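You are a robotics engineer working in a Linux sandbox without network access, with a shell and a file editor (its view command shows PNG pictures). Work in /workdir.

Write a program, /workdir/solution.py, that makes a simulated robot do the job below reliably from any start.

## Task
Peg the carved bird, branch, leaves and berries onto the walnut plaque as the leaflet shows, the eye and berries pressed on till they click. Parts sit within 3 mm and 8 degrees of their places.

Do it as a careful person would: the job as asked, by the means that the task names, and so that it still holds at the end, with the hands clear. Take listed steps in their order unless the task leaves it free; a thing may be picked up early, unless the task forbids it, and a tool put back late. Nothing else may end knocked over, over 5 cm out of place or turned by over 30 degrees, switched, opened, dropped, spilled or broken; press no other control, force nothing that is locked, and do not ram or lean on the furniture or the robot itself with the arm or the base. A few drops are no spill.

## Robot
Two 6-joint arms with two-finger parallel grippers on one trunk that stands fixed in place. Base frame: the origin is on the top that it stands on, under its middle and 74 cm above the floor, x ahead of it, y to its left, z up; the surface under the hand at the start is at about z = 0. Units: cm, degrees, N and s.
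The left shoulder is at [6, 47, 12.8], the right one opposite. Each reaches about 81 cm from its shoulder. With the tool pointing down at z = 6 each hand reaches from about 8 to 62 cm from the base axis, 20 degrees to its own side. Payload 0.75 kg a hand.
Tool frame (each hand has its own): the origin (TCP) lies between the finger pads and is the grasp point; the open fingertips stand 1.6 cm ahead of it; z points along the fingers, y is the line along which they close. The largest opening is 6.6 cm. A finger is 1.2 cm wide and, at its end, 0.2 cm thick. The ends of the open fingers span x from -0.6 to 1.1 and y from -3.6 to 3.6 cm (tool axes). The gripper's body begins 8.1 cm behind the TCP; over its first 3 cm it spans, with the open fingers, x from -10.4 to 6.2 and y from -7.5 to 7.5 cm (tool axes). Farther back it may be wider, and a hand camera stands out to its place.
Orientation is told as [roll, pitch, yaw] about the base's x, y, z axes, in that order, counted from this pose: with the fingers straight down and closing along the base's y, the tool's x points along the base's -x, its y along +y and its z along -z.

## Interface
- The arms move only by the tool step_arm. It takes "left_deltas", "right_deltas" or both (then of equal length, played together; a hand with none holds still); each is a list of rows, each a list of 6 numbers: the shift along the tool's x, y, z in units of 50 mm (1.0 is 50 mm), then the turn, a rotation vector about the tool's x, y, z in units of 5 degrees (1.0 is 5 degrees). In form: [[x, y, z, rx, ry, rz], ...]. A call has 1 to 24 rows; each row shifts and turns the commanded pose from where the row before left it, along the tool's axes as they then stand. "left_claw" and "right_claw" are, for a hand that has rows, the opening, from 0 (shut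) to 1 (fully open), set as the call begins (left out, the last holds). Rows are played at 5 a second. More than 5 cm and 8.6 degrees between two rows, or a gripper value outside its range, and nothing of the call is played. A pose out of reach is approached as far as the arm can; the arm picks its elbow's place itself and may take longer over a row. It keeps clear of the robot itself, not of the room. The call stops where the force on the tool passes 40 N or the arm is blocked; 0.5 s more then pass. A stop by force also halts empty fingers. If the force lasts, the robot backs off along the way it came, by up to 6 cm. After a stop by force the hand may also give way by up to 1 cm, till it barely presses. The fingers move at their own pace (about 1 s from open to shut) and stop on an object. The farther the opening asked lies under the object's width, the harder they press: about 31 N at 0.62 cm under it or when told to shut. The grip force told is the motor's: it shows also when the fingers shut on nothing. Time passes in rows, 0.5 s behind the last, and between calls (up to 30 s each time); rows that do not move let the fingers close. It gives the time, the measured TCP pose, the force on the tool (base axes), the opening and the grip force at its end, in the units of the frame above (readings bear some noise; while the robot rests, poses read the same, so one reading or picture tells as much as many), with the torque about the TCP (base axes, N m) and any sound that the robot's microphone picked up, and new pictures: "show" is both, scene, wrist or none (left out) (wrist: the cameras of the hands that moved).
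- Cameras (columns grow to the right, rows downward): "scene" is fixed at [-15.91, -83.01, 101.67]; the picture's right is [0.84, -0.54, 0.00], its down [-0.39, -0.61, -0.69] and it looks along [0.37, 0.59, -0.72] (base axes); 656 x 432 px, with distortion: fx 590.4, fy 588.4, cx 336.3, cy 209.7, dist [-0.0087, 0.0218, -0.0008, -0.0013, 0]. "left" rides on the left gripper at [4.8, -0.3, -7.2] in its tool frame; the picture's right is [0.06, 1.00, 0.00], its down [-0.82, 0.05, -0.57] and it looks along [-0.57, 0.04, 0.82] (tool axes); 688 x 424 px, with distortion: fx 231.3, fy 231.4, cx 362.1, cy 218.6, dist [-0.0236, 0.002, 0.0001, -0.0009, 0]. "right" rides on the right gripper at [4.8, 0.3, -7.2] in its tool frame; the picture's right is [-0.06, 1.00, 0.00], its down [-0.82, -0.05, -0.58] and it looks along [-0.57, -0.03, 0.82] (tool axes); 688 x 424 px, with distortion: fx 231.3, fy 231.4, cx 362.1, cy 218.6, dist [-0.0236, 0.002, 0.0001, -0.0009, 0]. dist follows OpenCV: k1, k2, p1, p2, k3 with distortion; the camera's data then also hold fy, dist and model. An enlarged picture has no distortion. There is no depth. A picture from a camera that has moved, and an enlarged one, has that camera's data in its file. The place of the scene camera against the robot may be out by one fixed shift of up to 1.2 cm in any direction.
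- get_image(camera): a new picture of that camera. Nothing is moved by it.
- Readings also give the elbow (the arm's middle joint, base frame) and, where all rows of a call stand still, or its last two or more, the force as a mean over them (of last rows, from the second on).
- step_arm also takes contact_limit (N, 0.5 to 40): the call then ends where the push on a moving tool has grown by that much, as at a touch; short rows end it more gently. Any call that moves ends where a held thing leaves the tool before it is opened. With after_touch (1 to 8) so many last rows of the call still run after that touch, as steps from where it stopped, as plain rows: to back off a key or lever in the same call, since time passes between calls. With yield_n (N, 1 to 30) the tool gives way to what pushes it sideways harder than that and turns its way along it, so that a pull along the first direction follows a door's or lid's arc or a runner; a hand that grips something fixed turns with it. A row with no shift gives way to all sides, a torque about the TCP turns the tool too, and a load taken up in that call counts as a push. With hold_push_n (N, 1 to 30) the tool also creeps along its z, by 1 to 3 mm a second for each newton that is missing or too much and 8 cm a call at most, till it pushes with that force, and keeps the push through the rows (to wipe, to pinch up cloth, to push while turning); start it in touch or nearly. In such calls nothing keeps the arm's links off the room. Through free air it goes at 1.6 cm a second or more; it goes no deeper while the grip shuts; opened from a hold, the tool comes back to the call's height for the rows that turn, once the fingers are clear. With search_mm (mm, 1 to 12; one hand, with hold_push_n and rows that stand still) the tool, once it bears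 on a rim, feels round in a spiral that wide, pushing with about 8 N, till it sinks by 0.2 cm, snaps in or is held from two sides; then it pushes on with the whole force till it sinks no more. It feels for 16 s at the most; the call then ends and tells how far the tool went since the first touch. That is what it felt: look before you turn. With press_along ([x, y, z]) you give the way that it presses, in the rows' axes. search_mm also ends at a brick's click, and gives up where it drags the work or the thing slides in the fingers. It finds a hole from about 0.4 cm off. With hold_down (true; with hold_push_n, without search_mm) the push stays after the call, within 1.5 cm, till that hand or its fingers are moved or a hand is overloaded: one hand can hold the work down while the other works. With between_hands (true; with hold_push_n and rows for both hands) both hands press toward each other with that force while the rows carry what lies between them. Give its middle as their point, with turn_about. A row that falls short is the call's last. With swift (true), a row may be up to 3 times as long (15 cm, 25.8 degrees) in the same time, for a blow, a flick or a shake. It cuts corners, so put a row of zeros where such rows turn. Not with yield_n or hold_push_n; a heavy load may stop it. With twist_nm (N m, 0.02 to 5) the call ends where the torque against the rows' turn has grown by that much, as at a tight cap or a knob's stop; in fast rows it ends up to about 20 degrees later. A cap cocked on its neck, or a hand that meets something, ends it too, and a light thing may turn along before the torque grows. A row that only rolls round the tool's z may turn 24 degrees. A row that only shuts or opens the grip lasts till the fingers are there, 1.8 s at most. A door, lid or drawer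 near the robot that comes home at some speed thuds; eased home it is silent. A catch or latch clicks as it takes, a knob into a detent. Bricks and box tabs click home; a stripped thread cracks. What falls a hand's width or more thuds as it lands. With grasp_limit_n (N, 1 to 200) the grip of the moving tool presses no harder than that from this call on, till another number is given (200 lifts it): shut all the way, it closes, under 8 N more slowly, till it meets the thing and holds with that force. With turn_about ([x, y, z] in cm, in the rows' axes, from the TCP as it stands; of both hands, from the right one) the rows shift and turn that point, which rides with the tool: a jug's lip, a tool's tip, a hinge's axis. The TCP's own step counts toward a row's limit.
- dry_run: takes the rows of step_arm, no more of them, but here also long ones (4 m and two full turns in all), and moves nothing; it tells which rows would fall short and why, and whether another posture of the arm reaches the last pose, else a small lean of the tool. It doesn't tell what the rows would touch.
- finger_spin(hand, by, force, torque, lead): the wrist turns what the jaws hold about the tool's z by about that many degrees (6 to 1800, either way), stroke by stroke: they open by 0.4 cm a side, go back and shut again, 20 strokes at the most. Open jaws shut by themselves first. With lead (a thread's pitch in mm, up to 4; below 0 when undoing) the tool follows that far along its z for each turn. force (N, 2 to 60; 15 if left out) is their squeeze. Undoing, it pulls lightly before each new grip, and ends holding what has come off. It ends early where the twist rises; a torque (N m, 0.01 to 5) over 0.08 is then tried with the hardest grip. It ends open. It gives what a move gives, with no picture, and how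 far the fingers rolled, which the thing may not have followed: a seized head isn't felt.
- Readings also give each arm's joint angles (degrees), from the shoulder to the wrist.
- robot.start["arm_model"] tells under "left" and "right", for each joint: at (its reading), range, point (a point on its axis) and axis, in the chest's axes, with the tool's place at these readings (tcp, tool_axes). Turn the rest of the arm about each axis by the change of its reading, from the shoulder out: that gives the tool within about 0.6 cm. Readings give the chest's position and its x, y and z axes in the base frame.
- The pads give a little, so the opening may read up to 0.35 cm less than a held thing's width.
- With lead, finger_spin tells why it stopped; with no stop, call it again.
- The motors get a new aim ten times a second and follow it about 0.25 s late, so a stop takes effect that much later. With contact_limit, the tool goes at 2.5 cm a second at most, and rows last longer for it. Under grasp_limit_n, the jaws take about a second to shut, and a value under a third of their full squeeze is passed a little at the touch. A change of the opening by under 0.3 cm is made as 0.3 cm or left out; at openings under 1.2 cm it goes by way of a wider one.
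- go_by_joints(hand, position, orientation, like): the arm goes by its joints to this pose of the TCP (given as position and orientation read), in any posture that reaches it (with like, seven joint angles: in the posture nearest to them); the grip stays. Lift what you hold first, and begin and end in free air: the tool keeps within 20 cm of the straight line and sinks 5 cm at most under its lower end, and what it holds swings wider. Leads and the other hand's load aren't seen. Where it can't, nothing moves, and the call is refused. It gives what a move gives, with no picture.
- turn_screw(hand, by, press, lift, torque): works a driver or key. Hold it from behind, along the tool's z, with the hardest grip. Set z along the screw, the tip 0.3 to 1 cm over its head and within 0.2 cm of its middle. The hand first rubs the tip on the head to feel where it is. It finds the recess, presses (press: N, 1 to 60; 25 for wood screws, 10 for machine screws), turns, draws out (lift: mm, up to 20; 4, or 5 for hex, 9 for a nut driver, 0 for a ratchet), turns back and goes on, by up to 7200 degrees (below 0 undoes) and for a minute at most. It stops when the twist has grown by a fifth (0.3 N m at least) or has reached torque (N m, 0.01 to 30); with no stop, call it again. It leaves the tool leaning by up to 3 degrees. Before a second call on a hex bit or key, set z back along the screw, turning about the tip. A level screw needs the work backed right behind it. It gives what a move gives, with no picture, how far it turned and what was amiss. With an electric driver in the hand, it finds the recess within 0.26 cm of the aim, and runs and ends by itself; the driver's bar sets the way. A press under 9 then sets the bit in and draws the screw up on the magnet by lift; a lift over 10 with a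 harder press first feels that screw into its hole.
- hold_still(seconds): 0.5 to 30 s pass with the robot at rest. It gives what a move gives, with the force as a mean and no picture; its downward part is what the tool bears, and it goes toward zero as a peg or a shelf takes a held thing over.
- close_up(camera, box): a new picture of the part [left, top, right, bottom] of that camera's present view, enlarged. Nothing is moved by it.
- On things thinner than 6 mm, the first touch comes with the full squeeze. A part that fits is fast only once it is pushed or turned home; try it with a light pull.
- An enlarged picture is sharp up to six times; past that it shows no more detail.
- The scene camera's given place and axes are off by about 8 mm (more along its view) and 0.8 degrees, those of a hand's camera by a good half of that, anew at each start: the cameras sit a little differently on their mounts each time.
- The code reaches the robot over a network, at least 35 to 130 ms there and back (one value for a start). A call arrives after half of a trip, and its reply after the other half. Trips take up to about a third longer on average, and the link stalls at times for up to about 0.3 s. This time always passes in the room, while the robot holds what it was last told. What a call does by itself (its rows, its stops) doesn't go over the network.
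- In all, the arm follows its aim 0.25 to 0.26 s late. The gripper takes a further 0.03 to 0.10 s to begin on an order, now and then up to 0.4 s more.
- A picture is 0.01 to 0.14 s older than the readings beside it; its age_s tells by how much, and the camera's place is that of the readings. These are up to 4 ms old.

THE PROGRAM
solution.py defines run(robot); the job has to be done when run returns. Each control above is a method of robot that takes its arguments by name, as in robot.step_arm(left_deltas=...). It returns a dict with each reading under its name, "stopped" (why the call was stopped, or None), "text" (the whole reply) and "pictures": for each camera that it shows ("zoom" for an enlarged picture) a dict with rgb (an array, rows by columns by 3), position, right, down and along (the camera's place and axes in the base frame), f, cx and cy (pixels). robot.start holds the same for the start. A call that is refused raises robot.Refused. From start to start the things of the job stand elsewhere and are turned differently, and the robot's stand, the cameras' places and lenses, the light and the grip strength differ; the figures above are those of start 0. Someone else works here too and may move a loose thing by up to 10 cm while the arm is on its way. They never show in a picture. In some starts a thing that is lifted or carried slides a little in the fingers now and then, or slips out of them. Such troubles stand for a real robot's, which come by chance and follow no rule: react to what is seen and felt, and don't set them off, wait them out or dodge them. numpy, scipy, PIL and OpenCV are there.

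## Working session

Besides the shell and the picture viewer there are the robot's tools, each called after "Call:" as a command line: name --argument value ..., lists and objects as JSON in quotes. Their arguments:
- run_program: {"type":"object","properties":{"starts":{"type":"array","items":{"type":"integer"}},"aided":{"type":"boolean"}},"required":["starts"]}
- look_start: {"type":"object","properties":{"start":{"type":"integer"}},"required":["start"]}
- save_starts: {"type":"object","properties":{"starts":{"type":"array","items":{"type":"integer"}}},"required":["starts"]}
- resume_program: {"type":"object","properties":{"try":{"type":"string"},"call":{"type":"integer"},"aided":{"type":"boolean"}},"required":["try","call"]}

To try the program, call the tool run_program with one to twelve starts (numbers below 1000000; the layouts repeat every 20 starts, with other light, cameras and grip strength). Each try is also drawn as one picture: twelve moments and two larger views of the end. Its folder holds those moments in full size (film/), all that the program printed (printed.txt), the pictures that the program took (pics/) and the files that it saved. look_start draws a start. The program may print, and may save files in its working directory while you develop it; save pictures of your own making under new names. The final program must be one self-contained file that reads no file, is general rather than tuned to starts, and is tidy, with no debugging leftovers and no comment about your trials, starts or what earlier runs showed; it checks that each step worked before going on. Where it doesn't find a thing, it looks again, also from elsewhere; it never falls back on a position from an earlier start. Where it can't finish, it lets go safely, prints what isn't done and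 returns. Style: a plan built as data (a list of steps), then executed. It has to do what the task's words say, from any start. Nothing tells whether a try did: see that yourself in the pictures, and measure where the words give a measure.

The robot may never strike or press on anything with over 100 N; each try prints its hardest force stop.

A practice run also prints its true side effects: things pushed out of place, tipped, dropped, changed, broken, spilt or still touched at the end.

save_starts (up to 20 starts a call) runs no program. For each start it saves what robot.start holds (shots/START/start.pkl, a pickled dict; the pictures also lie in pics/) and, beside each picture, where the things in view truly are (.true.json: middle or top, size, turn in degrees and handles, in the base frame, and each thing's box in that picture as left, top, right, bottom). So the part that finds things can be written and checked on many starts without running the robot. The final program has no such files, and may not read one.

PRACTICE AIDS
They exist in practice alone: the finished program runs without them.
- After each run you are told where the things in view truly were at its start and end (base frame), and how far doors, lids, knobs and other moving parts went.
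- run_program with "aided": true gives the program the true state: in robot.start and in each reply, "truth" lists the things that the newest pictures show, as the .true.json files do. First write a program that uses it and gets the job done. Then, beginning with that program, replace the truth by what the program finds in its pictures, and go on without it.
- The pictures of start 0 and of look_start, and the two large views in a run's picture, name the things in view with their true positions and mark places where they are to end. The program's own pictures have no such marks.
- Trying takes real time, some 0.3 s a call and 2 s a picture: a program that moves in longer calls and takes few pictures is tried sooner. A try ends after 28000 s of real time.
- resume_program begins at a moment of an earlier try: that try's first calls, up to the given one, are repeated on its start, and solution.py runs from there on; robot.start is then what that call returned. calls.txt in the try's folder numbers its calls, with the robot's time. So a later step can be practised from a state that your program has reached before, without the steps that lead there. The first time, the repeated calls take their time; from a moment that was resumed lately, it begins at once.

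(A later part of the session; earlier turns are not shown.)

```bash
cd /workdir && cat src/10_geometry.py src/42_kinds.py src/40_shape.py src/35_fingers.py; cut -c1-220 src/20_plaque_data.py; cat devtools.py e11.py ed.py lg.sh
```

```text
"""Peg the carved bird, branch, leaves and berries onto the walnut plaque.

Lengths are in cm.  A pose is a 4 x 4 matrix; a twist is a shift followed by a rotation vector.
"""
from dataclasses import dataclass, field
from functools import lru_cache
from itertools import product

import cv2
import numpy as np
from scipy.ndimage import gaussian_filter1d
from scipy.optimize import least_squares
from scipy.spatial.transform import Rotation

DEG = np.pi / 180
UP = np.array([0.0, 0.0, 1.0])


class Setback(Exception):
    """A step did not work this time."""


class Failure(Exception):
    """The job cannot be finished."""


# ------------------------------------------------------------------------------------ geometry

def turn(vector):
    return cv2.Rodrigues(np.asarray(vector, float))[0]


def turn_vector(rotation):
    return Rotation.from_matrix(rotation).as_rotvec()


def pose(rotation=None, position=(0, 0, 0)):
    result = np.eye(4)
    if rotation is not None:
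        result[:3, :3] = rotation
    result[:3, 3] = position
    return result


def flat_pose(x, y, z, yaw):
    return pose(turn([0, 0, yaw]), (x, y, z))


def shift(x, y, z):
    return pose(None, (x, y, z))


def inv(T):
    return pose(T[:3, :3].T, -T[:3, :3].T @ T[:3, 3])


def twist(T):
    return np.r_[T[:3, 3], turn_vector(T[:3, :3])]


def from_twist(x):
    return pose(turn(x[3:]), x[:3])


def apply(T, points):
    return np.asarray(points, float) @ T[:3, :3].T + T[:3, 3]


def unit(v):
    v = np.asarray(v, float)
    return v / (np.linalg.norm(v, axis=-1, keepdims=True) + 1e-12)


def yaw_of(T):
    return np.arctan2(T[1, 0] - T[0, 1], T[0, 0] + T[1, 1])


def tilt_of(T):
    return np.arccos(np.clip(T[2, 2], -1, 1))


def wrap(angle):
    return (angle + np.pi) % (2 * np.pi) - np.pi


def lift(xy, z):
    """Plane points as points in space at height z."""
    xy = np.asarray(xy, float)
    return np.concatenate([xy, np.broadcast_to(z, xy.shape[:-1])[..., None]], -1)


def hand_pose(position, yaw=0.0, pitch=0.0):
    """A tool pose with the fingers down; a positive pitch swings the camera side up."""
    return pose(turn([0, 0, yaw]) @ turn([0, pitch, 0]) @ np.diag([-1.0, 1, -1]), position)


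@dataclass(eq=False)
class Kind:
    """A kind of part.  Its own frame has the origin under the grip point and x along the part's length."""
    name: str
    shape: Shape
    tone: tuple          # its tone less the mat's
    spread: tuple        # how much that varies
    holes: list          # x, y of the holes in its underside
    rolls: tuple = (0, 180, 90, -90)      # the ways it can lie, in degrees about x
    round: bool = False
    grip_points: tuple = (-0.6, 0, 0.6)   # where along x the fingers may take it


def own(place, points):
    """Points of the plaque's plane in the frame of the part that has this place."""
    return apply(inv(place), lift(points, 0))[:, :2]


DOME = ((1, 0.17), (0.62, 0.34), (0.2, 0.4))
BODY_HEIGHT = 1.6
BRANCH_PLACE = flat_pose(-5.0, -3.36, 0, 7.2 * DEG)
TAIL_PLACE = flat_pose(2.1, -4.4, 0, -73 * DEG)
BODY_PLACE = flat_pose(-0.61, 1.59, 0, -68 * DEG)
WING_PLACE = flat_pose(0.0, -0.44, 0, -59.4 * DEG)
WING_PEG, WING_HOLE = (0.269, 1.726), (0.096, -0.165)
WING_OUTLINE = [(1.587, -3.099), (-0.101, -2.11), (-1.123, -0.677), (-1.518, 0.546), (-1.301, 1.736),
                (-0.388, 2.128), (0.613, 1.417), (1.511, -0.1), (1.802, -1.691)]

BRANCH = Kind("branch", carving(own(BRANCH_PLACE, INLAYS["branch"]), 1.23), (0.28, 0.24, 0.45), (0.11, 0.12, 0.35),
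              own(BRANCH_PLACE, [(-8.658, -4.177), (-2.439, -3.029)]), grip_points=(-2.2, -1, 0, 1, 2.2))
TAIL = Kind("tail", carving(own(TAIL_PLACE, INLAYS["tail"]), 1.1, DOME), (0.49, 0.29, -0.2), (0.1, 0.13, 0.4),
            own(TAIL_PLACE, [(2.171, -4.789)]))
BODY = Kind("body", carving(own(BODY_PLACE, INLAYS["body"]), 1.23), (0.12, -0.02, 0.6), (0.09, 0.08, 0.35),
            own(BODY_PLACE, [(-1.811, 4.884), (0.179, 0.225)]), (0, 180))
WING = Kind("wing", carving(own(WING_PLACE, WING_OUTLINE), 1.0, DOME), (0.8, 0.07, -0.55), (0.22, 0.14, 0.6),
            own(WING_PLACE, [WING_HOLE]))
LEAF = Kind("leaf", carving(LEAF_INLAY, 1.1, DOME), (-0.05, 0.48, 0.1), (0.1, 0.2, 0.6), [(-0.05, 0)])
EYE = Kind("eye", bead([(0.5, 0), (0.5, 0.75), (0.3, 1.0)]), (0.0, -0.25, -0.95), (0.2, 0.16, 0.45),
           [(0, 0)], (0, 90, 180), True, (0,))
BERRY = Kind("berry", bead([(0.7, 0), (0.8, 0.2), (0.8, 1.05), (0.6, 1.47), (0.25, 1.59)]), (0.95, -0.05, -0.55),
             (0.35, 0.14, 0.7), [(0, 0)], (0, 90), True, (0,))
KINDS = [BRANCH, TAIL, BODY, WING, LEAF, EYE, BERRY]


@dataclass(eq=False)
class Step:
    """One part of the leaflet: where it belongs on the plaque, or on the earlier step that carries its peg."""
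    name: str
    kind: Kind
    place: np.ndarray
    peg: float = 0.9     # height of its peg
    on: str = None
    click: bool = False


def on_body(x, y):
    return inv(BODY_PLACE) @ shift(x, y, BODY_HEIGHT)


PLAN = [
    Step("branch", BRANCH, BRANCH_PLACE),
    Step("tail", TAIL, TAIL_PLACE),
    Step("body", BODY, BODY_PLACE),
    Step("wing", WING, on_body(*WING_PEG) @ shift(*-np.array(WING_HOLE), 0) @ WING_PLACE, peg=0.7, on="body"),
    Step("eye", EYE, on_body(-1.718, 6.343), peg=0.5, on="body", click=True),
    *[Step(f"leaf {i + 1}", LEAF, flat_pose(x, y, 0, yaw * DEG)) for i, (x, y, yaw) in enumerate(LEAF_PLACES)],
    *[Step(f"berry {i + 1}", BERRY, shift(x, y, 0), click=True)
      for i, (x, y) in enumerate([(-5.058, -6.785), (4.697, 1.224), (5.387, -2.185)])],
]


# ------------------------------------------------------------------------------- seeing the parts

GRAZING = 0.22


class Shape:
    """A solid made of stacked rings (counter-clockwise, lowest first), with samples along its edges."""

    def __init__(self, rings, rounded=False):
        self.rings = rings
        self.corners = rings.reshape(-1, 3)
        self.middle = (self.corners.min(0) + self.corners.max(0)) / 2
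        self.size = np.ptp(self.corners, axis=0)
        index = np.arange(len(self.corners)).reshape(rings.shape[:2])
        beside = np.roll(index, -1, 1)
        self.quads = np.stack([index[:-1], beside[:-1], beside[1:], index[1:]], -1).reshape(-1, 4)
        a, b, c, d = self.corners[self.quads.T]
        walls = unit(np.cross(c - a, d - b)).reshape(len(rings) - 1, -1, 3)
        level = np.broadcast_to(UP, walls[:1].shape)
        faces = np.concatenate([-level, walls, level])
        starts, ends = np.r_[index, index[:-1]].ravel(), np.r_[beside, index[1:]].ravel()
        pairs = np.stack([np.r_[faces[:-1], np.roll(walls, 1, 1)], np.r_[faces[1:], walls]], 2).reshape(-1, 2, 3)
        spans = self.corners[ends] - self.corners[starts]
        step = np.clip(self.size.max() / 40, 0.07, 0.16)
        counts = np.maximum(np.rint(np.linalg.norm(spans, axis=1) / step).astype(int), 1)
        edge = np.repeat(np.arange(len(counts)), counts)
        along = np.concatenate([(np.arange(count) + 0.5) / count for count in counts])
        self.points = self.corners[starts][edge] + spans[edge] * along[:, None]
        self.tangents, self.faces = unit(spans)[edge], pairs[edge]
        self.sharp = (self.faces[:, 0] * self.faces[:, 1]).sum(1) < 0.8
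        self.glossy = rounded & (self.faces[..., 2] < 0.01)
        self.carved_above = rings[1, 0, 2] + 0.01 if rounded else np.inf
        if rounded:
            self.sharp &= np.maximum(starts, ends)[edge] < index[2, 0]

    def draw(self, size, pixels):
        """The solid's silhouette, given the pixels of its corners."""
        pixels = np.rint(np.clip(pixels, -9000, 9000) * 16).astype(np.int32)
        mask = np.zeros(size, np.uint8)
        for quad in pixels[self.quads]:
            cv2.fillConvexPoly(mask, quad, 1, shift=4)
        for cap in pixels.reshape(len(self.rings), -1, 2)[[0, -1]]:
            cv2.fillPoly(mask, [cap], 1, shift=4)
        return mask

    def mask(self, view, T):
        return self.draw(view.hidden.shape, view.project(apply(T, self.corners)))

    def edges(self, view, T):
        """The samples on the outline and on creases in view: index, pixel, outward normal, is on the outline.

        A wall that is seen at a grazing angle mirrors its surroundings, so its crease counts as the outline.
        """
        front = (self.faces * unit(inv(T)[:3, 3] - self.points)[:, None]).sum(2)
        shown = (front > GRAZING * self.glossy).sum(1)
        outermost = front.prod(1) < 0
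        chosen = np.flatnonzero((outermost & (shown == 1)) | (self.sharp & (shown > 0) & (
            np.where(self.glossy, 1, front).min(1) > 0.15)))
        points, outline = self.points[chosen], shown[chosen] == 1
        pixels, normals = image_normals(view, T, points, self.tangents[chosen])
        outward = view.project(apply(T, points + 0.01 * self.faces[chosen].sum(1))) - pixels
        normals *= np.sign((outward * normals).sum(1))[:, None]
        seen = view.shows(pixels) & (~outermost[chosen] | view.shows(pixels + 2 * normals, self.mask(view, T), 0))
        return chosen[seen], pixels[seen], normals[seen], outline[seen]


def carving(polygon, wall, top=((1, 0.25),)):
    """A flat part with upright walls; its outline cuts the polygon's blunt corners.

    Each ring of its rounded top is given by its size, as a share of the first, and its height over the wall.
    """
    polygon = np.array(polygon, float)[::-1]
    outline = []
    for before, corner, after in zip(np.roll(polygon, 1, 0), polygon, np.roll(polygon, -1, 0)):
        blunt = unit(corner - before) @ unit(after - corner) > 0.45
        outline += [corner + (before - corner) / 4, corner + (after - corner) / 4] if blunt else [corner]
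    inward = unit(np.roll(outline, -1, 0) - outline)[:, ::-1] * [-1, 1]
    before = np.roll(inward, 1, 0)
    inset = outline + 0.25 * (inward + before) / (1 + (inward * before).sum(1, keepdims=True))
    rings = [lift(share * inset + (1 - share) * inset.mean(0), wall + rise) for share, rise in top]
    return Shape(np.array([lift(outline, 0), lift(outline, wall), *rings]), True)


def bead(profile):
    """A turned part, from its radius at each height."""
    angles = np.arange(28) * 2 * np.pi / 28
    return Shape(np.array([lift(radius * np.c_[np.cos(angles), np.sin(angles)], z) for radius, z in profile]))


# ----------------------------------------------------------------------------- seeing the fingers
# One finger's outline as its own camera sees it, in the tool's frame, y counted from its pad.

FINGER = np.array([(1.273, 1.137, -0.5), (0.858, 0.159, 1.655), (0.858, 0, 1.655), (-0.147, 0, 1.66),
                   (-0.926, 0.217, -0.5)])
FINGERTIP = np.array([0.355, 0, 1.655])


def finger_outlines(outline, opening):
    return [((outline + [0, opening / 2, 0]) * [1, side, 1])[::side] for side in (1, -1)]


def finger_mask(view, T, opening):
    outline = FINGER.copy()
    outline[[0, 4]] += 2.8 * (FINGER[[0, 4]] - FINGER[[1, 3]])
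    mask = np.zeros_like(view.hidden)
    for corners in finger_outlines(outline, opening):
        cv2.fillPoly(mask, [np.rint(view.project(apply(T, corners))).astype(np.int32)], 1)
    return grown(mask, int(1.5 + view.f / 200))


def fit_fingers(view, T, opening):
    """Refine the tool's pose in the camera's frame; gives it and the share of the outline found."""
    edges = [(a + (b - a) * t, unit(b - a)) for corners in finger_outlines(FINGER, opening)
             for a, b in zip(corners, corners[1:]) if np.linalg.norm(b - a) > 0.5 for t in np.linspace(0.1, 0.9, 12)]
    points, tangents = map(np.array, zip(*edges))
    prior, light = T, view.rgb.mean(2)
    for reach in (70, 50, 30, 15, 8, 4, 3):
        pixels, normals = image_normals(view, T, points, tangents)
        offsets = np.arange(-reach - 4, reach + 4.1, 0.5)
        profiles = sample(light, pixels[:, None] + normals[:, None] * offsets[:, None])
        fall = -gaussian_filter1d(profiles, 2, axis=1, order=1)
        place, contrast = peak(fall, fall / (gaussian_filter1d(profiles, 2, axis=1) + 10))
        pixels = pixels + normals * (offsets[0] + 0.5 * place)[:, None]
        good = (contrast > 0.04) & view.shows(pixels, np.zeros_like(view.hidden))
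        matches = Matches(points[good], pixels[good], normals[good], np.full(good.sum(), 1.5))
        T, _ = solve_pose(view, T, matches, prior, pose_weight(0.6, 0.2 * DEG), max(1, reach / 2))
    return T, (abs(matches.errors(view, T)) < 1.5).sum() / len(points)


# ----------------------------------------------------------------------------------- the plaque
# Plaque frame: origin in the middle of its face, x to the right and y upward as in the leaflet.

PLAQUE_TOP = 3.0
LEAF_INLAY = np.array([(2.455, 0), (1.15, -0.81), (-0.245, -1.157), (-1.55, -0.905), (-2.455, 0),
                       (-1.55, 0.905), (-0.245, 1.157), (1.15, 0.81)])
LEAF_PLACES = [(-8.475, 5.085, 130), (-8.092, 0.048, 160), (6.236, 5.46, 49.8), (9.461, 1.021, 10),
               (9.232, -5.032, -35.1)]
INLAYS = {
    "branch": [(-11.272, -4.169), (-6.022, -2.67), (-1.626, -2.078), (-0.133, -2.08), (0.166, -3.801),
               (-1.633, -3.798), (-5.865, -4.296), (-10.87, -5.584)],
    "tail": [(0.369, -1.931), (2.076, -1.934), (4.277, -6.612), (2.874, -6.911), (1.481, -6.61)],
    "body": [(-4.113, 6.145), (-2.955, 6.691), (-2.105, 7.334), (-1.204, 7.445), (-0.548, 7.178),
             (-0.161, 6.573), (0.2, 4.937), (0.262, 4.656), (1.125, 3.473), (1.828, 2.302), (2.2, 1.124), (2.297, 0.003),
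             (2.228, -1.198), (2.008, -1.662), (1.185, -1.446), (0.393, -1.517), (-0.674, -1.713),
             (-1.596, -1.111), (-2.551, -0.224), (-2.963, 0.642), (-3.348, 1.614), (-3.581, 3.026),
             (-3.546, 4.22), (-3.376, 5.304)],
    **{f"leaf {i + 1}": apply(flat_pose(x, y, 0, yaw * DEG), lift(LEAF_INLAY, 0))[:, :2]
       for i, (x, y, yaw) in enumerate(LEAF_PLACES)},
}
TWIGS = [[(-6.902, 3.175), (-5.828, 1.218), (-5.748, -0.746), (-5.238, -2.363)],
         [(-4.45, -4.217), (-5.043, -6.179)],
         [(4.701, 3.595), (4.397, 2.004), (4.701, -0.41), (5.399, -2.201), (7.235, -3.633)],
         [(2.779, -1.205), (7.022, 0.607)]]
import pickle
np.set_printoptions(precision=2,suppress=True,linewidth=200)
SHOTS=[];TAG=[''];EXTRA={};VERBOSE=0;TRACE=0;CALLS=[0];NOW=[0]
def keep(arm,view,reply):
    CALLS[0]+=1
    p=dict(reply['pictures']['zoom']);p['rgb']=cv2.imencode('.png',p['rgb'][...,::-1])[1]
    p.update(tag=TAG[0],hand=arm.side,camera=view.camera,fingers=arm.fingers,opening=arm.opening,truth=reply.get('truth'),q=arm.q,extra=dict(EXTRA),mat=arm.mat,call=CALLS[0],fits=[])
    view.s=p;SHOTS.append(p)
def dump(robot,**k): pickle.dump((SHOTS,dict({k:v for k,v in robot.start.items() if k!='pictures'},**k)),open('shots.pkl','wb'))
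LOG=open('log.txt','w')
def log(*a): print(f'[{CALLS[0]} s{len(SHOTS)-1} {NOW[0]:.0f}s]',*[round(float(x),2) if isinstance(x,(float,np.floating)) else x for x in a],file=LOG,flush=True)
def odd(arm,reply):
    CALLS[0]+=1;NOW[0]=reply['time_s']
    ls=[l for l in reply['text'].split('\n') if l and not l.startswith(('left','right','chest','time_s','hardest','stops so','stopped in'))]
    if (ls or reply.get('stopped')) and reply['time_s']>0: log('REPLY',reply.get('stopped'),ls,np.round(arm.q/DEG) if reply.get('stopped') else '')
def trace(arm,what,error,goal=None):
    if TRACE: log('  ',what,np.round(error*10,1),'' if goal is None else np.round(turn_vector(goal[:3,:3]@arm.tool[:3,:3].T)/DEG,1),arm.force,'lag',np.round((arm.aim-arm.q)/DEG,1))
def tw(T): x=twist(T);return f'{np.round(x[:3]*10,1)}mm {np.round(x[3:]/DEG,1)}deg'
def where(kind,T): return f'{kind.name} at {np.round(apply(T,kind.shape.middle),1)} yaw {np.arctan2(T[1,0],T[0,0])/DEG:.0f} tilt {tilt_of(T)/DEG:.0f}'
def mark(view,kind,T,prior=None): view.s["prior"]=prior;view.s['fits'].append((kind if isinstance(kind,str) else kind.name,T))
_run=run
def run(robot):
    try: _run(robot)
    finally: dump(robot)
def sub(f,a,b,n=1):
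    s=open(f).read();assert a in s,(f,a);open(f,'w').write(s.replace(a,b,n))
def between(f,a,b,new):
    s=open(f).read();i=s.index(a);j=s.index(b,i) if b else len(s);open(f,'w').write(s[:i]+new+s[j:])
#!/bin/bash
# lg.sh run start : the notable lines of a log
f=$(ls /workdir/runs/$(printf %03d $1)_start$2/log.txt)
awk '/ fingers | steer |REPLY None \[.heard: snap.\]|\] DONE/ {next}
/\] track / {if ($6+0>0.62) next}
/\] plaque / {if ($5+0>0.55) next}
/\] inspect / {if ($5+0>0.8 && $NF+0<5) next}
/\] MOVE/ {if (/final/) next}
/\] gripped/ {if (!/[ \[-][3-9]\.[0-9].*mm/ && ($7-$5<0.25) && ($5-$7<0.1)) next}
/\] seat / {if (!/[ \[-][2-9]\.[0-9]?[] ]/) next}
/\] entered/ {if (/\(0, 0, 0\) -?0\.[01]/) next}
/\] pushed/ {if ($NF==1) next}
{print}' $f | sed 's/  */ /g' | cut -c1-${3:-130}; tail -1 $f | cut -c1-40
```

```bash
cd /workdir && cat src/70_bench.py src/50_arm.py; cat t2.py; ls runs | tail -20
```

```text
# ------------------------------------------------------------------------------------- the bench

MAT_TOP = 1.2
# Boxes in the plaque's frame: least x, least y, most x, most y, and the height of the top above the table.
BOARD = (-36, -12.5, 36, 19.5, MAT_TOP)
CLAMPS = [(-4.5, -10.9, 4.5, 10.9, 2.0), (-14.4, -4.5, 14.4, 4.5, 2.0)]
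PLAQUE = (-13, -9.5, 13, 9.5, PLAQUE_TOP)
LEAFLET_WIDTH, LEAFLET_HEIGHT, LEAFLET_FOOT, LEAFLET_LEAN = 42, 26.5, 21.2, 0.36
DUSTER_HEIGHT = 6.0
ROBOT_FEET = [((0, 0), 99, 8), ((6, 47), 15, 10), ((6, -47), 15, 10)]
MAP_ORIGIN, MAP_SCALE, MAP_SIZE = np.array([-20, -80]), 8, (160 * 8, 110 * 8)


def within(points, box, margin=0.0):
    return ((points[..., :2] > np.subtract(box[:2], margin)) & (points[..., :2] < np.add(box[2:4], margin))).all(-1)


@lru_cache(maxsize=None)
def hand_hull(*openings):
    """Points on the hand's hull in the tool's frame, each with the room that it needs below it."""
    def rim(low_x, high_x, low_y, high_y, z):
        return np.array([(low_x, low_y, z), (high_x, low_y, z), (high_x, high_y, z), (low_x, high_y, z)])

    def shell(rims, count):
        corners = np.concatenate([np.linspace(a, b, count) for a, b in zip(rims, rims[1:])])
        return np.linspace(corners, np.roll(corners, 1, 1), 2, endpoint=False).reshape(-1, 3)

    finger = shell([rim(-0.15, 0.86, 0, 0.2, 1.655), rim(-0.9, 1.3, 0, 1.1, -0.5), rim(-2.7, 2.7, 0, 2.2, -4.5)], 5)
    finger = np.concatenate([finger + [0, opening / 2, 0] for opening in openings])
    points = np.concatenate([
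        finger, finger * [1, -1, 1], shell([rim(-3.2, 3.2, -7.5, 7.5, z) for z in (-7, -10)], 2),
        shell([rim(4, 5.3, -1.2, 1.2, -6.8), rim(4, 6.2, -1.2, 1.2, -7.7)], 2),
        shell([rim(-9.9, 0, -2.8, 2.8, -9.4), rim(-11, 4, -2.8, 2.8, -11.8), rim(-4, 4, -4, 4, -22)], 3)])
    return points, 0.1 + 0.04 * (1.655 - points[:, 2])


@dataclass(eq=False)
class Part:
    kind: Kind
    pose: np.ndarray
    score: float = 1.0
    urgent: bool = False     # it has been handled or has strayed, so it comes before the others of its kind

    @property
    def middle(self):
        return apply(self.pose, self.kind.shape.middle)

    def overlaps(self, other):
        return np.hypot(*(self.middle - other.middle)[:2]) < 0.35 * (self.kind.shape.size[0] + other.kind.shape.size[0]) + 0.4


class Bench:
    """What is known of the plaque and of everything around it."""

    def __init__(self, plaque):
        self.plaque, self.plaque_lost = plaque, False
        self.leaflet = (-28.0, 28.0)     # its two ends along the plaque's x
        self.duster = np.zeros((0, 2))
        self.loose = []
        self.unclear = []                # things that were seen but not made out
        self.placed = {}                 # step name -> Part, posed in the plaque's frame

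    def place_of(self, step):
        """Where a step's part belongs, in the plaque's frame."""
        return self.placed[step.on].pose @ step.place if step.on else step.place

    def pegs(self, but=None):
        """The top of each peg that is still free, in the plaque's frame."""
        return [point for step in PLAN
                if step is not but and step.name not in self.placed and (not step.on or step.on in self.placed)
                for point in apply(self.place_of(step), lift(step.kind.holes, step.peg))]

    def floor(self, point):
        """The height of the surface that a part would lie on here."""
        local = apply(inv(self.plaque), point)
        if within(local, PLAQUE):
            return max(PLAQUE_TOP, height_at(height_map(self.placed_things()), point))
        return MAT_TOP if within(local, BOARD) else 0.0

    def placed_things(self, but=None):
        return [footprint(part.kind, self.plaque @ part.pose, 0.2) for part in self.placed.values() if part.kind is not but]

    def open_ground(self, on_plaque):
        """A test for the points at which a loose part might lie."""
        taken = height_map(self.placed_things(but=BODY))

        def allowed(points):
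            local = apply(inv(self.plaque), points)
            hidden = within(local, (self.leaflet[0], LEAFLET_FOOT + 0.5, self.leaflet[1], 99))
            clamped = np.any([within(local, clamp) for clamp in CLAMPS], 0)
            return np.where(within(local, PLAQUE) | clamped, on_plaque & (height_at(taken, points) == 0),
                            ~hidden & (np.hypot(points[..., 0], points[..., 1]) > 8))
        return allowed

    def on_rim(self, points):
        local = apply(inv(self.plaque), points)
        return within(local, BOARD, 0.7) & ~within(local, BOARD, -0.9)

    def note_bystanders(self, views):
        """Find the leaflet by its white paper and the duster by its yellow."""
        def tones_at(view, points):
            X = apply(inv(view.camera), points)
            pixels = view.project(X)
            return sample(view.tones, pixels) - view.mat, view.shows(pixels) & (X[..., 2] > 1)

        along, up = np.meshgrid(np.arange(-36, 36, 0.25), np.arange(0.4, 3, 0.2))
        face = apply(self.plaque, np.dstack([along, LEAFLET_FOOT + 0.3 + LEAFLET_LEAN * up, up - PLAQUE_TOP]))
        ground = lift(np.dstack(np.meshgrid(np.arange(5, 65, 0.5), np.arange(-60, 60, 0.5))), 2.5)
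        paper, yellow = np.zeros(along.shape[1]), np.zeros(ground.shape[:2], np.uint8)
        for view in views:
            tones, seen = tones_at(view, face)
            paper += (np.where(tones[..., 1] < 0, 1, -1) * seen).sum(0)
            tones, seen = tones_at(view, ground)
            yellow |= seen & (tones[..., 0] > 0.1) & (tones[..., 1] > 0.55)
        start = along[0, np.convolve(np.sign(paper), np.ones(4 * LEAFLET_WIDTH), "valid").argmax()]
        self.leaflet = (start - 0.3, start + LEAFLET_WIDTH + 0.3)
        yellow = cv2.morphologyEx(cv2.morphologyEx(yellow, cv2.MORPH_CLOSE, np.ones((3, 3))), cv2.MORPH_OPEN, np.ones((5, 5)))
        self.duster = ground[::2, ::2][yellow[::2, ::2] > 0]

    def heights(self, without=None, covering=None):
        """A map of how high everything stands, but for one loose part and one step's pegs."""
        def corners(left, near, right, far):
            return apply(self.plaque, [(left, near, 0), (right, near, 0), (right, far, 0), (left, far, 0)])

        things = [(corners(*box[:4]), box[4], 0.15) for box in (BOARD, *CLAMPS, PLAQUE)]
        things += [([peg, peg], peg[2], 0.65) for peg in apply(self.plaque, np.reshape(self.pegs(covering), (-1, 3)))]
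        things += [([spot, spot], DUSTER_HEIGHT, 0.8) for spot in self.duster]
        things += [([spot, spot], top, radius) for spot, top, radius in ROBOT_FEET]
        things += [([(-20, y), (90, y)], 99, 12) for y in (SIDE_BOUND + 14, -SIDE_BOUND - 14)]
        things += [(corners(self.leaflet[0], LEAFLET_FOOT + LEAFLET_LEAN * (z - 1), self.leaflet[1], 42), z, 0.8)
                   for z in np.arange(1, LEAFLET_HEIGHT + 2)]
        things += [footprint(part.kind, part.pose, 0.35) for part in self.loose if part is not without and part.score > 0.4]
        return height_map(things + self.placed_things())


def footprint(kind, T, margin):
    points = apply(T, kind.shape.corners)
    outline = points[:len(points) // 3] if T[2, 2] > 0.95 and not kind.round else cv2.convexHull(
        points[:, :2].astype(np.float32))[:, 0]
    return outline, points[:, 2].max(), margin


def height_map(things):
    """A map from each thing's outline, its top and the margin to be kept around it."""
    grid = np.zeros(MAP_SIZE, np.float32)
    for outline, top, margin in sorted(things, key=lambda thing: thing[1]):
        cells = np.rint((np.asarray(outline)[:, :2] - MAP_ORIGIN) * MAP_SCALE).astype(np.int32)
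        cv2.fillPoly(grid, [cells], float(top))
        cv2.polylines(grid, [cells], True, float(top), int(2 * margin * MAP_SCALE) + 1)
    return grid


def height_at(heights, points):
    cells = np.rint((points[..., :2] - MAP_ORIGIN) * MAP_SCALE).astype(int)
    return heights[np.clip(cells[..., 1], 0, MAP_SIZE[0] - 1), np.clip(cells[..., 0], 0, MAP_SIZE[1] - 1)]


def room_below(heights, tool, hull):
    """By how much the hand could sink at this pose; negative where it is too near to something."""
    points, needs = hull
    points = apply(tool, points)
    return (points[:, 2] - needs - height_at(heights, points)).min()


# -------------------------------------------------------------------------------------- the arms

JOINTS = [0, 1, 3, 4, 5, 6]
SIDE_BOUND = 55.0    # beyond this y stand a wall and other people's things


class Chain:
    """Forward and inverse kinematics of an arm, as its motors read it."""

    def __init__(self, start, side):
        model, chest = start["arm_model"][side], [0, 0, start["chest position"][2]]
        self.zero = np.radians(model["at"])[JOINTS]
        self.limits = np.radians(model["range"])[JOINTS]
        self.points = np.array(model["point"])[JOINTS] + chest
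        self.axes = unit(np.array(model["axis"])[JOINTS])
        self.tool = pose(Rotation.from_matrix(np.transpose(model["tool_axes"])).as_matrix(), np.add(model["tcp"], chest))
        self.upright = self.frames(np.zeros(6))

    def frames(self, q):
        """The tool's pose, and each joint's axis and a point on it."""
        R, p, axes, points = np.eye(3), np.zeros(3), [], []
        for axis, point, angle in zip(self.axes, self.points, q - self.zero):
            axes.append(R @ axis)
            points.append(R @ point + p)
            R = R @ turn(axis * angle)
            p = points[-1] - R @ point
        return pose(R, p) @ self.tool, np.array(axes), np.array(points)

    def forward(self, q):
        return self.frames(q)[0]

    def jacobian(self, q):
        T, axes, points = self.frames(q)
        return T, np.r_[np.cross(axes, T[:3, 3] - points).T, axes.T]

    def inverse(self, goal, q):
        """The joints next to q that give this pose, or None."""
        q = np.array(q, float)
        for _ in range(30):
            T, J = self.jacobian(q)
            error = np.r_[goal[:3, 3] - T[:3, 3], turn_vector(goal[:3, :3] @ T[:3, :3].T)]
            if abs(error).max() < 1e-5:
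                return q
            step = np.linalg.solve(J.T @ J + 1e-6 * np.eye(6), J.T @ error)
            q += step / max(1, abs(step).max() / 0.5)
        return None

    def solve(self, goal):
        """The joints for this pose with the elbow up, in closed form; None where it is out of easy reach."""
        tool, axes, (_, shoulder, elbow, _, wrist, _) = self.upright
        upper, lower = np.linalg.norm(elbow - shoulder), np.linalg.norm(wrist - elbow)
        x, y, z = goal[:3, 3] - goal[:3, 2] * (tool[2, 3] - wrist[2]) - shoulder
        span = np.sqrt(x * x + y * y + z * z)
        if not 0.3 < span / (upper + lower) < 0.985:
            return None
        waist, slope = np.arctan2(y, x), np.arccos(z / span)
        first = slope - np.arccos((upper ** 2 + span ** 2 - lower ** 2) / (2 * upper * span))
        first -= np.arcsin((elbow[0] - shoulder[0]) / upper)
        second = slope + np.arccos((lower ** 2 + span ** 2 - upper ** 2) / (2 * lower * span))
        R = (turn([0, 0, waist]) @ turn([0, second, 0])).T @ goal[:3, :3]
        q = np.array([waist, first, second - first, np.arctan2(R[1, 2], R[0, 2]), np.arccos(R[2, 2]),
                      np.arctan2(R[2, 1], -R[2, 0])]) * np.sign(axes.sum(1))
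        inside = (q > self.limits[:, 0] + 8 * DEG) & (q < self.limits[:, 1] - 8 * DEG)
        outward = abs(shoulder[1] + upper * np.sin(first) * np.sin(waist))
        return q if inside.all() and q[4] > 12 * DEG and outward < SIDE_BOUND else None


def read_tool(reply, side):
    rotation = Rotation.from_euler("xyz", reply[side + "_orientation"], degrees=True).as_matrix()
    return pose(rotation @ np.diag([-1.0, 1, -1]), reply[side + "_position"])
from dev import *
import types
def odd(*a): pass
import dev; dev.odd=odd
class R: pass
def setup(st):
    r=R();r.start=pickle.load(open(f'shots/{st}/start.pkl','rb'))
    arms=[Arm(r,s) for s in('left','right')]
    b=Bench(PLQ);T=json.load(open(f'/workdir/shots/{st%20}/pics/000_scene.true.json'))['things']
    y=([t['centre'][1] for t in T if t['name']=='leaflet']+[0])[0];b.leaflet=(-y-21.3,-y+21.3)
    for t in T:
        if t['name']=='duster' and 'centre' in t:
            c=np.array(t['centre'][:2]);b.duster=np.array([[*(c+[i,j]),0] for i in range(-6,7) for j in range(-6,7) if i*i+j*j<40])
    for t in truths(st):
        k=NAMES[t['name']];PL={'branch':BRANCH_PLACE,'tail':TAIL_PLACE,'body':BODY_PLACE,'wing':WING_PLACE}.get(k.name,np.eye(4))
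        c=np.array(t['centre'],float);tilt=t['tilt']*DEG;Rz=turn([0,0,t['yaw']*DEG])
        if t['tilt']>80: Rm=Rz@turn([tilt,0,0])@PL[:3,:3]
        elif t['tilt']: Rm=turn(tilt*np.array([-1,0,0] if c[1]>35 else [0,-1,0]))@Rz@PL[:3,:3]
        else: Rm=Rz@PL[:3,:3]
        if k is BODY: c-=0.35*Rm[:,2]
        cc=apply(PL,k.shape.corners);mid=apply(inv(PL),(cc.min(0)+cc.max(0))/2)
        P=pose(Rm,c)@shift(*-mid)
        if t['tilt'] in(0,180) or t['tilt']>80: P[2,3]+=max(0,round(t['foot_top_z'][0]/1.2))*1.2-apply(P,k.shape.corners)[:,2].min()
        else: P[2,3]+=max(0,-apply(P,k.shape.corners)[:,2].min())
        b.loose.append(Part(k,P))
    return arms,b
def where(kind,T): return f'{np.round(apply(T,kind.shape.middle),1)} y{np.arctan2(T[1,0],T[0,0])/DEG:.0f} t{tilt_of(T)/DEG:.0f}'
if __name__=='__main__':
  for k in KINDS: print(k.name,len(pegging_grips(k)),len(moving_grips(k,0)),len(end_grips(k,0)))
  for st in map(int,sys.argv[1:]):
    arms,b=setup(st);out=[];t0=time.time()
    for step in PLAN:
        if not [p for p in b.loose if p.kind is step.kind]: out.append('missing '+step.name);b.placed[step.name]=Part(step.kind,b.place_of(step));continue
        part=[p for p in b.loose if p.kind is step.kind][0];s=''
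        for n in range(5):
            w=where(part.kind,part.pose);m=Planner(arms,b,part,step).next_move()
            if m is None: s+=f' NONE {w}';break
            s+=f' {m.arm.side[0]}{m.cost:.1f}'
            if m.final: break
            part.pose=levelled(part.kind,m.end);r=roll_of(m.end)
            if abs(np.arctan2(m.end[2,1],m.end[2,2])/DEG-r)%180>1: part.pose=m.end@pose(turn([r*DEG-np.arctan2(m.end[2,1],m.end[2,2]),0,0]));part.pose[2,3]+=1.2-apply(part.pose,part.kind.shape.corners)[:,2].min()
        if n or m is None or m.cost>4: out.append(step.name+s)
        b.loose.remove(part);b.placed[step.name]=Part(step.kind,b.place_of(step))
    print(st,f'{time.time()-t0:.0f}s','; '.join(out),flush=True)
021_start0
022_start0
023_start0
024_start10
025_start10
025_start12
025_start9
026_start0
026_start12
026_start16
026_start7
027_start16
900_start0
900_start1
900_start13
900_start16
900_start2
900_start34
900_start7
900_start9
```

```bash
cd /workdir && cat solution.py | tail -40; grep -n "entered\|pushed\|pressed" runs/026_start16/log.txt | cut -c1-160 | sed -n 1,50p
```

```text
import numpy as np
def run(robot):
    def show(t,r): print(t,r['time_s'],r['left_position'],r['left_orientation'],r['left_contact_force'],r.get('stopped'),[l for l in r['text'].split('\n') if not l.startswith(('left','right','chest','time_s'))])
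    show('start',robot.start)
    for F in (6,10,14,18,22,26,30):
        r=robot.step_arm(left_deltas=[[0]*6]*12,hold_push_n=F);show(F,r)
        if 'snap' in r['text'] or r['stopped']: break
13:[94 s32 137s] entered branch (0, 0, 0) -0.05 [0.5 1.  0.5] [ 2.8  0.9 13.8]
27:[141 s41 182s] entered tail (0, 0, 0) -0.02 [-0.1  0.4  0.2] [  6.6 -13.8  11.1]
41:[190 s50 230s] entered body (0, 0, 0) 0.0 [ 0.3  0.  -0. ] [  9.9 -13.3  13.1]
55:[242 s59 278s] entered wing (0, 0, 0) -0.03 [0.3 0.3 0.3] [ 10.9 -15.2  10.7]
69:[287 s68 319s] entered eye (0, 0, 0) 0.06 [-1.   1.4 -0.6] [  9.7 -11.   14.3]
70:[306 s68 334s] pushed -0.17 [ 0.9 -2.3 37.1] 0
82:[380 s75 398s] pressed 0.05 [ 9.9 -2.3 34.3]
87:[413 s78 425s] pressed 0.08 [ 2.3  5.2 34.5]
108:[489 s91 503s] entered leaf 1 (0, 0, 0) 0.09 [-0.3 -0.8 -0.9] [ 6.7 15.6 10.2]
122:[545 s100 553s] entered leaf 2 (0, 0, 0) -0.17 [-0.4 -2.5  1.7] [ 3.   7.8 15.6]
136:[587 s109 591s] entered leaf 3 (0, 0, 0) 0.02 [-0.5  0.  -0.2] [ 0.7  5.7 18.7]
160:[657 s122 673s] entered leaf 4 (0, 0, 0) -0.04 [-0.2 -0.5  0.4] [ 3.3  3.  17. ]
185:[732 s137 755s] entered leaf 5 (0, 0, 0) -0.11 [-0.7 -0.9  1.1] [-3.3 -3.1 17.7]
200:[774 s146 795s] entered berry 1 (0, 0, 0) -0.06 [ 0.2 -0.3  0.6] [2.  8.5 9.9]
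215:[816 s155 836s] entered berry 2 (0, 0, 0) -0.0 [0. 0. 0.] [ 4.7  6.6 12.6]
230:[856 s164 874s] entered berry 3 (0, 0, 0) -0.09 [-0.2  0.   0.9] [-0.2 -3.5 11.5]
```

```bash
cd /workdir && for s in 0 12 16 7; do echo == $s; grep -h "entered eye\|entered berry\|pushed\|pressed\|heard\|REPLY [^N]" runs/026_start$s/log.txt | sed 's/  */ /g' | cut -c1-150; done; cat runs/027_start16/printed.txt | cut -c1-260
```

```text
== 0
[381 s85 429s] entered eye (0, 0, 0) 0.09 [-0.6 1. -0.9] [ 8.1 -8.1 16.4]
[383 s85 431s] REPLY None ['heard: snap'] 
[383 s85 431s] pushed -0.09 [ 5. -5.8 18.4] 1
[659 s139 698s] REPLY None ['heard: snap'] 
[659 s139 698s] entered berry 1 (0, 0, 0) -0.04 [ 0.1 -0.3 0.4] [ 6.2 11.3 15.3]
[699 s148 738s] REPLY None ['heard: snap'] 
[699 s148 738s] entered berry 2 (0, 0, 0) -0.07 [ 0.2 -0.4 0.7] [ 7.4 7.4 14.2]
[734 s157 770s] entered berry 3 (0, 0, 0) 0.69 [-0.2 -0.6 -6.9] [ 3.5 3.6 14.8]
[762 s159 791s] entered berry 3 (0, 0, 0) 0.06 [ 0. -0.7 -0.6] [-3.3 -8. 9.6]
[764 s159 793s] REPLY None ['heard: snap'] 
[764 s159 793s] pushed -0.04 [ 0.5 0.5 16.5] 1
== 12
[306 s72 342s] entered eye (0, 0, 0) 0.03 [-0.6 0.4 -0.3] [ 10.8 -12.8 12.2]
[308 s72 344s] REPLY None ['heard: snap'] 
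[308 s72 344s] pushed -0.06 [ 7.2 -7.1 15. ] 1
[521 s111 579s] REPLY stopped in row 4 (right hand): the held thing left the tool; the commanded pose is now the measured one [] [ 23. 2. 145. 80. 47.
[544 s114 609s] REPLY stopped in row 1 (right hand): the held thing left the tool; the commanded pose is now the measured one [] [ 25. 3. 150. 87. 46.
[605 s122 689s] REPLY stopped in row 4 (right hand): the held thing left the tool; the commanded pose is now the measured one [] [ 21. 14. 127. 57. 64
[747 s151 844s] REPLY None ['heard: snap'] 
[747 s151 844s] entered berry 1 (0, 0, 0) -0.16 [ 0.2 -0.5 1.6] [ 6. 11.8 12.4]
[792 s160 888s] entered berry 2 (0, 0, 0) 0.29 [-1.1 -1.1 -2.9] [ 7.1 11.9 16.1]
[803 s160 897s] pushed -0.07 [ 4.3 7.9 34.5] 0
[824 s163 918s] REPLY None ['heard: snap'] 
[824 s163 918s] pressed 0.03 [ 4.6 7.7 13.8]
[867 s172 960s] REPLY None ['heard: snap'] 
[867 s172 960s] entered berry 3 (0, 0, 0) -0.01 [ 0. -0.3 0.1] [ 3. 3. 15.9]
== 16
[287 s68 319s] entered eye (0, 0, 0) 0.06 [-1. 1.4 -0.6] [ 9.7 -11. 14.3]
[306 s68 334s] pushed -0.17 [ 0.9 -2.3 37.1] 0
[346 s71 371s] REPLY stopped in row 1 (left hand): the force on the tool passed its limit at 40 N (the readings are from after the stop); the commande
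[380 s75 398s] pressed 0.05 [ 9.9 -2.3 34.3]
[413 s78 425s] pressed 0.08 [ 2.3 5.2 34.5]
[447 s81 454s] REPLY stopped in row 1 (left hand): the force on the tool passed its limit at 41 N (the readings are from after the stop); the commande
[607 s113 617s] REPLY stopped in row 1 (right hand): the held thing left the tool; the commanded pose is now the measured one [] [ 93. 13. 136. -96. 3
[774 s146 795s] REPLY None ['heard: snap'] 
[774 s146 795s] entered berry 1 (0, 0, 0) -0.06 [ 0.2 -0.3 0.6] [2. 8.5 9.9]
[816 s155 836s] REPLY None ['heard: snap'] 
[816 s155 836s] entered berry 2 (0, 0, 0) -0.0 [0. 0. 0.] [ 4.7 6.6 12.6]
[856 s164 874s] REPLY None ['heard: snap'] 
[856 s164 874s] entered berry 3 (0, 0, 0) -0.09 [-0.2 0. 0.9] [-0.2 -3.5 11.5]
== 7
[376 s74 410s] entered eye (0, 0, 0) 0.04 [-0.4 1.5 -0.4] [ 11.6 -11.1 12.4]
[383 s74 416s] REPLY None ['heard: snap'] 
[383 s74 416s] pushed -0.23 [-10.7 15.5 12.2] 1
[699 s132 738s] entered berry 1 (0, 0, 0) 0.24 [-0.9 -0.3 -2.4] [ 0.9 1.1 10. ]
[712 s132 748s] pushed -0.24 [ 2.8 3.3 37.3] 0
[737 s135 779s] REPLY None ['heard: snap'] 
[737 s135 779s] pressed 0.05 [ 4.1 -9.4 18.1]
[810 s148 864s] entered berry 2 (0, 0, 0) -0.06 [-0.2 -1.2 0.6] [ 1.9 3.5 15.1]
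[811 s148 865s] REPLY None ['heard: snap'] 
[811 s148 865s] pushed -0.17 [-0.1 3.7 15.1] 1
[852 s157 906s] entered berry 3 (0, 0, 0) 0.0 [-0.6 -0.5 -0. ] [-3.5 -6.8 17.5]
[853 s157 907s] REPLY None ['heard: snap'] 
[853 s157 907s] pushed -0.2 [-3.7 -5.8 20.4] 1
start 356.3 [39.2, 2.65, 8.42] [2.4, 17.1, 93.5] [2.2, -2.8, 5.1] None []
6 359.3 [39.45, 2.34, 7.65] [2.0, 17.6, 93.7] [0.2, 2.9, 12.4] None []
10 362.2 [39.63, 2.1, 7.6] [1.5, 18.3, 93.6] [1.5, 2.6, 14.2] None []
14 365.2 [39.84, 1.49, 6.71] [0.9, 19.1, 93.7] [-5.6, 11.2, 16.0] None ['heard: snap']
```

```bash
cd /workdir && sed -n 56,96p runs/026_start16/log.txt | sed 's/  */ /g' | cut -c1-170; grep -n "entered berry 2" -A12 runs/026_start12/log.txt | sed 's/  */ /g' | cut -c1-150; cat sh.py; sed -n 283,290p runs/026_start16/calls.txt | cut -c1-200
```

```text
[247 s60 283s] plaque 0.88 [ 0.6 0.6 -0. ]mm [ 0.1 -0.2 0. ]deg
[248 s61 283s] track wing 0.98 [ 0.3 0.1 -0.2]mm [-0. -0. -0.]deg
[248 s61 283s] seat wing [ 0.2 0. -0.2 -0. -0. -0. ]
[248 s61 283s] DONE wing
[250 s62 285s] inspect 1.0 eye at [45.8 17.5 1.6] yaw 0 tilt 0
[250 s62 285s] MOVE eye 0.21 left final [ 1.1 0. 20.3]mm [ 0. 170. 0.]deg 2.2
[252 s63 290s] track eye 0.87 [-0.8 0.5 -0.4]mm [ 0. -0. 0.4]deg
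[263 s63 300s] gripped 0.89 of 1.0 [-0.7 0. 0.8]mm [-0.3 0.5 0.3]deg
[265 s64 302s] track eye 0.89 [-0. 0. -0.1]mm [ 0.2 0. -1.2]deg
[267 s65 305s] track eye 0.85 [ 0. -0. -0.1]mm [-0.3 -0. 1.5]deg
[268 s66 305s] plaque 0.91 [ 0.8 0.3 -0.3]mm [-0. -0.1 0.1]deg
[270 s67 307s] track eye 0.86 [ 0. 0. -0.1]mm [ 0.1 -0. -0.5]deg
[271 s68 307s] plaque 0.87 [ 0.6 -0.1 -0.5]mm [ 0. -0.1 0. ]deg
[287 s68 319s] entered eye (0, 0, 0) 0.06 [-1. 1.4 -0.6] [ 9.7 -11. 14.3]
[306 s68 334s] pushed -0.17 [ 0.9 -2.3 37.1] 0
[311 s69 340s] plaque 0.91 [ 0.5 0.3 -0.1]mm [-0.1 -0. -0. ]deg
[312 s70 340s] track eye 0.78 [ 0.4 -0. 1.4]mm [ 0. -0. 0.]deg
[312 s70 340s] seat eye [ 1.2 -0. 1.4 0. -0. 0. ]
[315 s71 346s] track eye 0.98 [-0.2 -0.5 0.5]mm [-1.9 6.7 0.3]deg
[346 s71 371s] REPLY stopped in row 1 (left hand): the force on the tool passed its limit at 40 N (the readings are from after the stop); the commanded pose is now the me
[346 s71 371s] SETBACK the arm was stopped
[350 s72 376s] inspect 1.0 eye at [39.1 1.7 5.2] yaw 1 tilt 0
[351 s73 376s] plaque 0.87 [ 0.9 -0.2 -0.9]mm [ 0.2 0.1 -0.3]deg
[352 s74 376s] track eye 0.99 [ 0.3 -0.6 1.4]mm [-0. -0. 0.2]deg
[352 s74 376s] seat eye [ 0.3 -0.7 1.4 -0. -0. 0.2]
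[354 s75 377s] track eye 0.99 [ 0.3 -0.9 0.9]mm [ 5.9 0.5 -0.2]deg
[380 s75 398s] pressed 0.05 [ 9.9 -2.3 34.3]
[383 s76 402s] plaque 0.86 [ 0.8 0.2 -0.2]mm [-0.3 -0.1 -0.2]deg
[384 s77 402s] track eye 0.99 [0.1 0.1 1.1]mm [ 6.2 0.8 -0.9]deg
[384 s77 402s] seat eye [ 0. 0.3 1. 6.2 0.8 -0.9]
[386 s78 404s] track eye 1.0 [ 0.1 -0.6 0.2]mm [5.7 0.7 0.1]deg
[413 s78 425s] pressed 0.08 [ 2.3 5.2 34.5]
[416 s79 430s] plaque 0.84 [ 0.6 0.5 -0.5]mm [-0.3 -0. -0.3]deg
[417 s80 430s] track eye 0.99 [0. 0.3 0.9]mm [ 7. 0.8 -0.6]deg
[417 s80 430s] seat eye [ 0. 0.5 0.9 7. 0.8 -0.6]
[419 s81 431s] track eye 0.99 [ 0.9 -0.9 0.4]mm [ 6.2 0.3 -0.4]deg
[447 s81 454s] REPLY stopped in row 1 (left hand): the force on the tool passed its limit at 41 N (the readings are from after the stop); the commanded pose is now the me
[447 s81 454s] SETBACK the arm was stopped
[451 s82 459s] inspect 1.0 eye at [39.2 1.8 5.1] yaw -0 tilt 0
[452 s83 459s] plaque 0.84 [ 0.7 -0.3 -0.6]mm [ 0.2 0.1 -0.8]deg
[453 s84 459s] track eye 1.0 [ 0.8 -0.4 0.5]mm [-0. 0. 0.3]deg
227:[792 s160 888s] entered berry 2 (0, 0, 0) 0.29 [-1.1 -1.1 -2.9] [ 7.1 11.9 16.1]
228-[803 s160 897s] pushed -0.07 [ 4.3 7.9 34.5] 0
229-[808 s161 904s] plaque 0.87 [-0.5 0.4 0.1]mm [-0.1 -0.1 -0.4]deg
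230-[809 s162 904s] track berry 0.9 [-0.1 0.1 1.1]mm [ 0. -0. -0.4]deg
231-[809 s162 904s] seat berry 2 [ 0.5 -0. 1.1 0. -0. -0.4]
232-[811 s163 907s] track berry 0.91 [0.5 0.5 2.5]mm [-0. -0. 0.7]deg
233-[824 s163 918s] REPLY None ['heard: snap'] 
234-[824 s163 918s] pressed 0.03 [ 4.6 7.7 13.8]
235-[827 s164 922s] plaque 0.86 [-0.5 0.7 0.1]mm [-0. -0.1 -0.6]deg
236-[828 s165 922s] track berry 0.95 [0. 0.2 0.6]mm [-0. -0. -0.2]deg
237-[828 s165 922s] seat berry 2 [ 0.1 0.1 0.6 -0. -0. -0.2]
238-[828 s165 922s] DONE berry 2
239-[830 s166 926s] inspect 0.99 berry at [ 45.9 -32.7 2.1] yaw -0 tilt 0
"""sh.py run start idx... : shows shots with their fits"""
from dev import *
KN={k.name:k for k in KINDS}
def overlay(v,r=None):
    im=bgr(v)
    for name,T in v.s.get('fits',[]):
        if name=='plaque':
            p=line_samples(plaque_lines(),.3)[0];X=apply(T,p);dots(im,v.project(X)[X[:,2]>1],(255,0,255),r=r or 1)
        else:
            ix,u,n,o=KN[name].shape.edges(v,T);dots(im,u[o],r=r or 1.5);dots(im,u[~o],(255,255,0),r=r or 1.5)
    return im
if __name__=='__main__':
    vs,_=load(int(sys.argv[1]),sys.argv[2]);ix=[]
    for a in sys.argv[3:]:
        ix+=list(range(int(a.split('-')[0]),int(a.split('-')[-1])+1))
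    ims=[]
    for i in ix:
        im=overlay(vs[i]);cv2.putText(im,f's{i}',(4,26),0,.9,(255,255,255),2);ims.append(im)
    n=len(ix);cols=min(n,2 if n<5 else 3 if n<10 else 4);mont(ims,cols,min(688,1400//cols))
283 317.7 s step_arm
284 318.5 s step_arm
285 319.2 s step_arm
286 320.0 s step_arm
287 320.7 s step_arm
288 321.5 s step_arm
289 322.2 s step_arm
290 323.0 s step_arm
```

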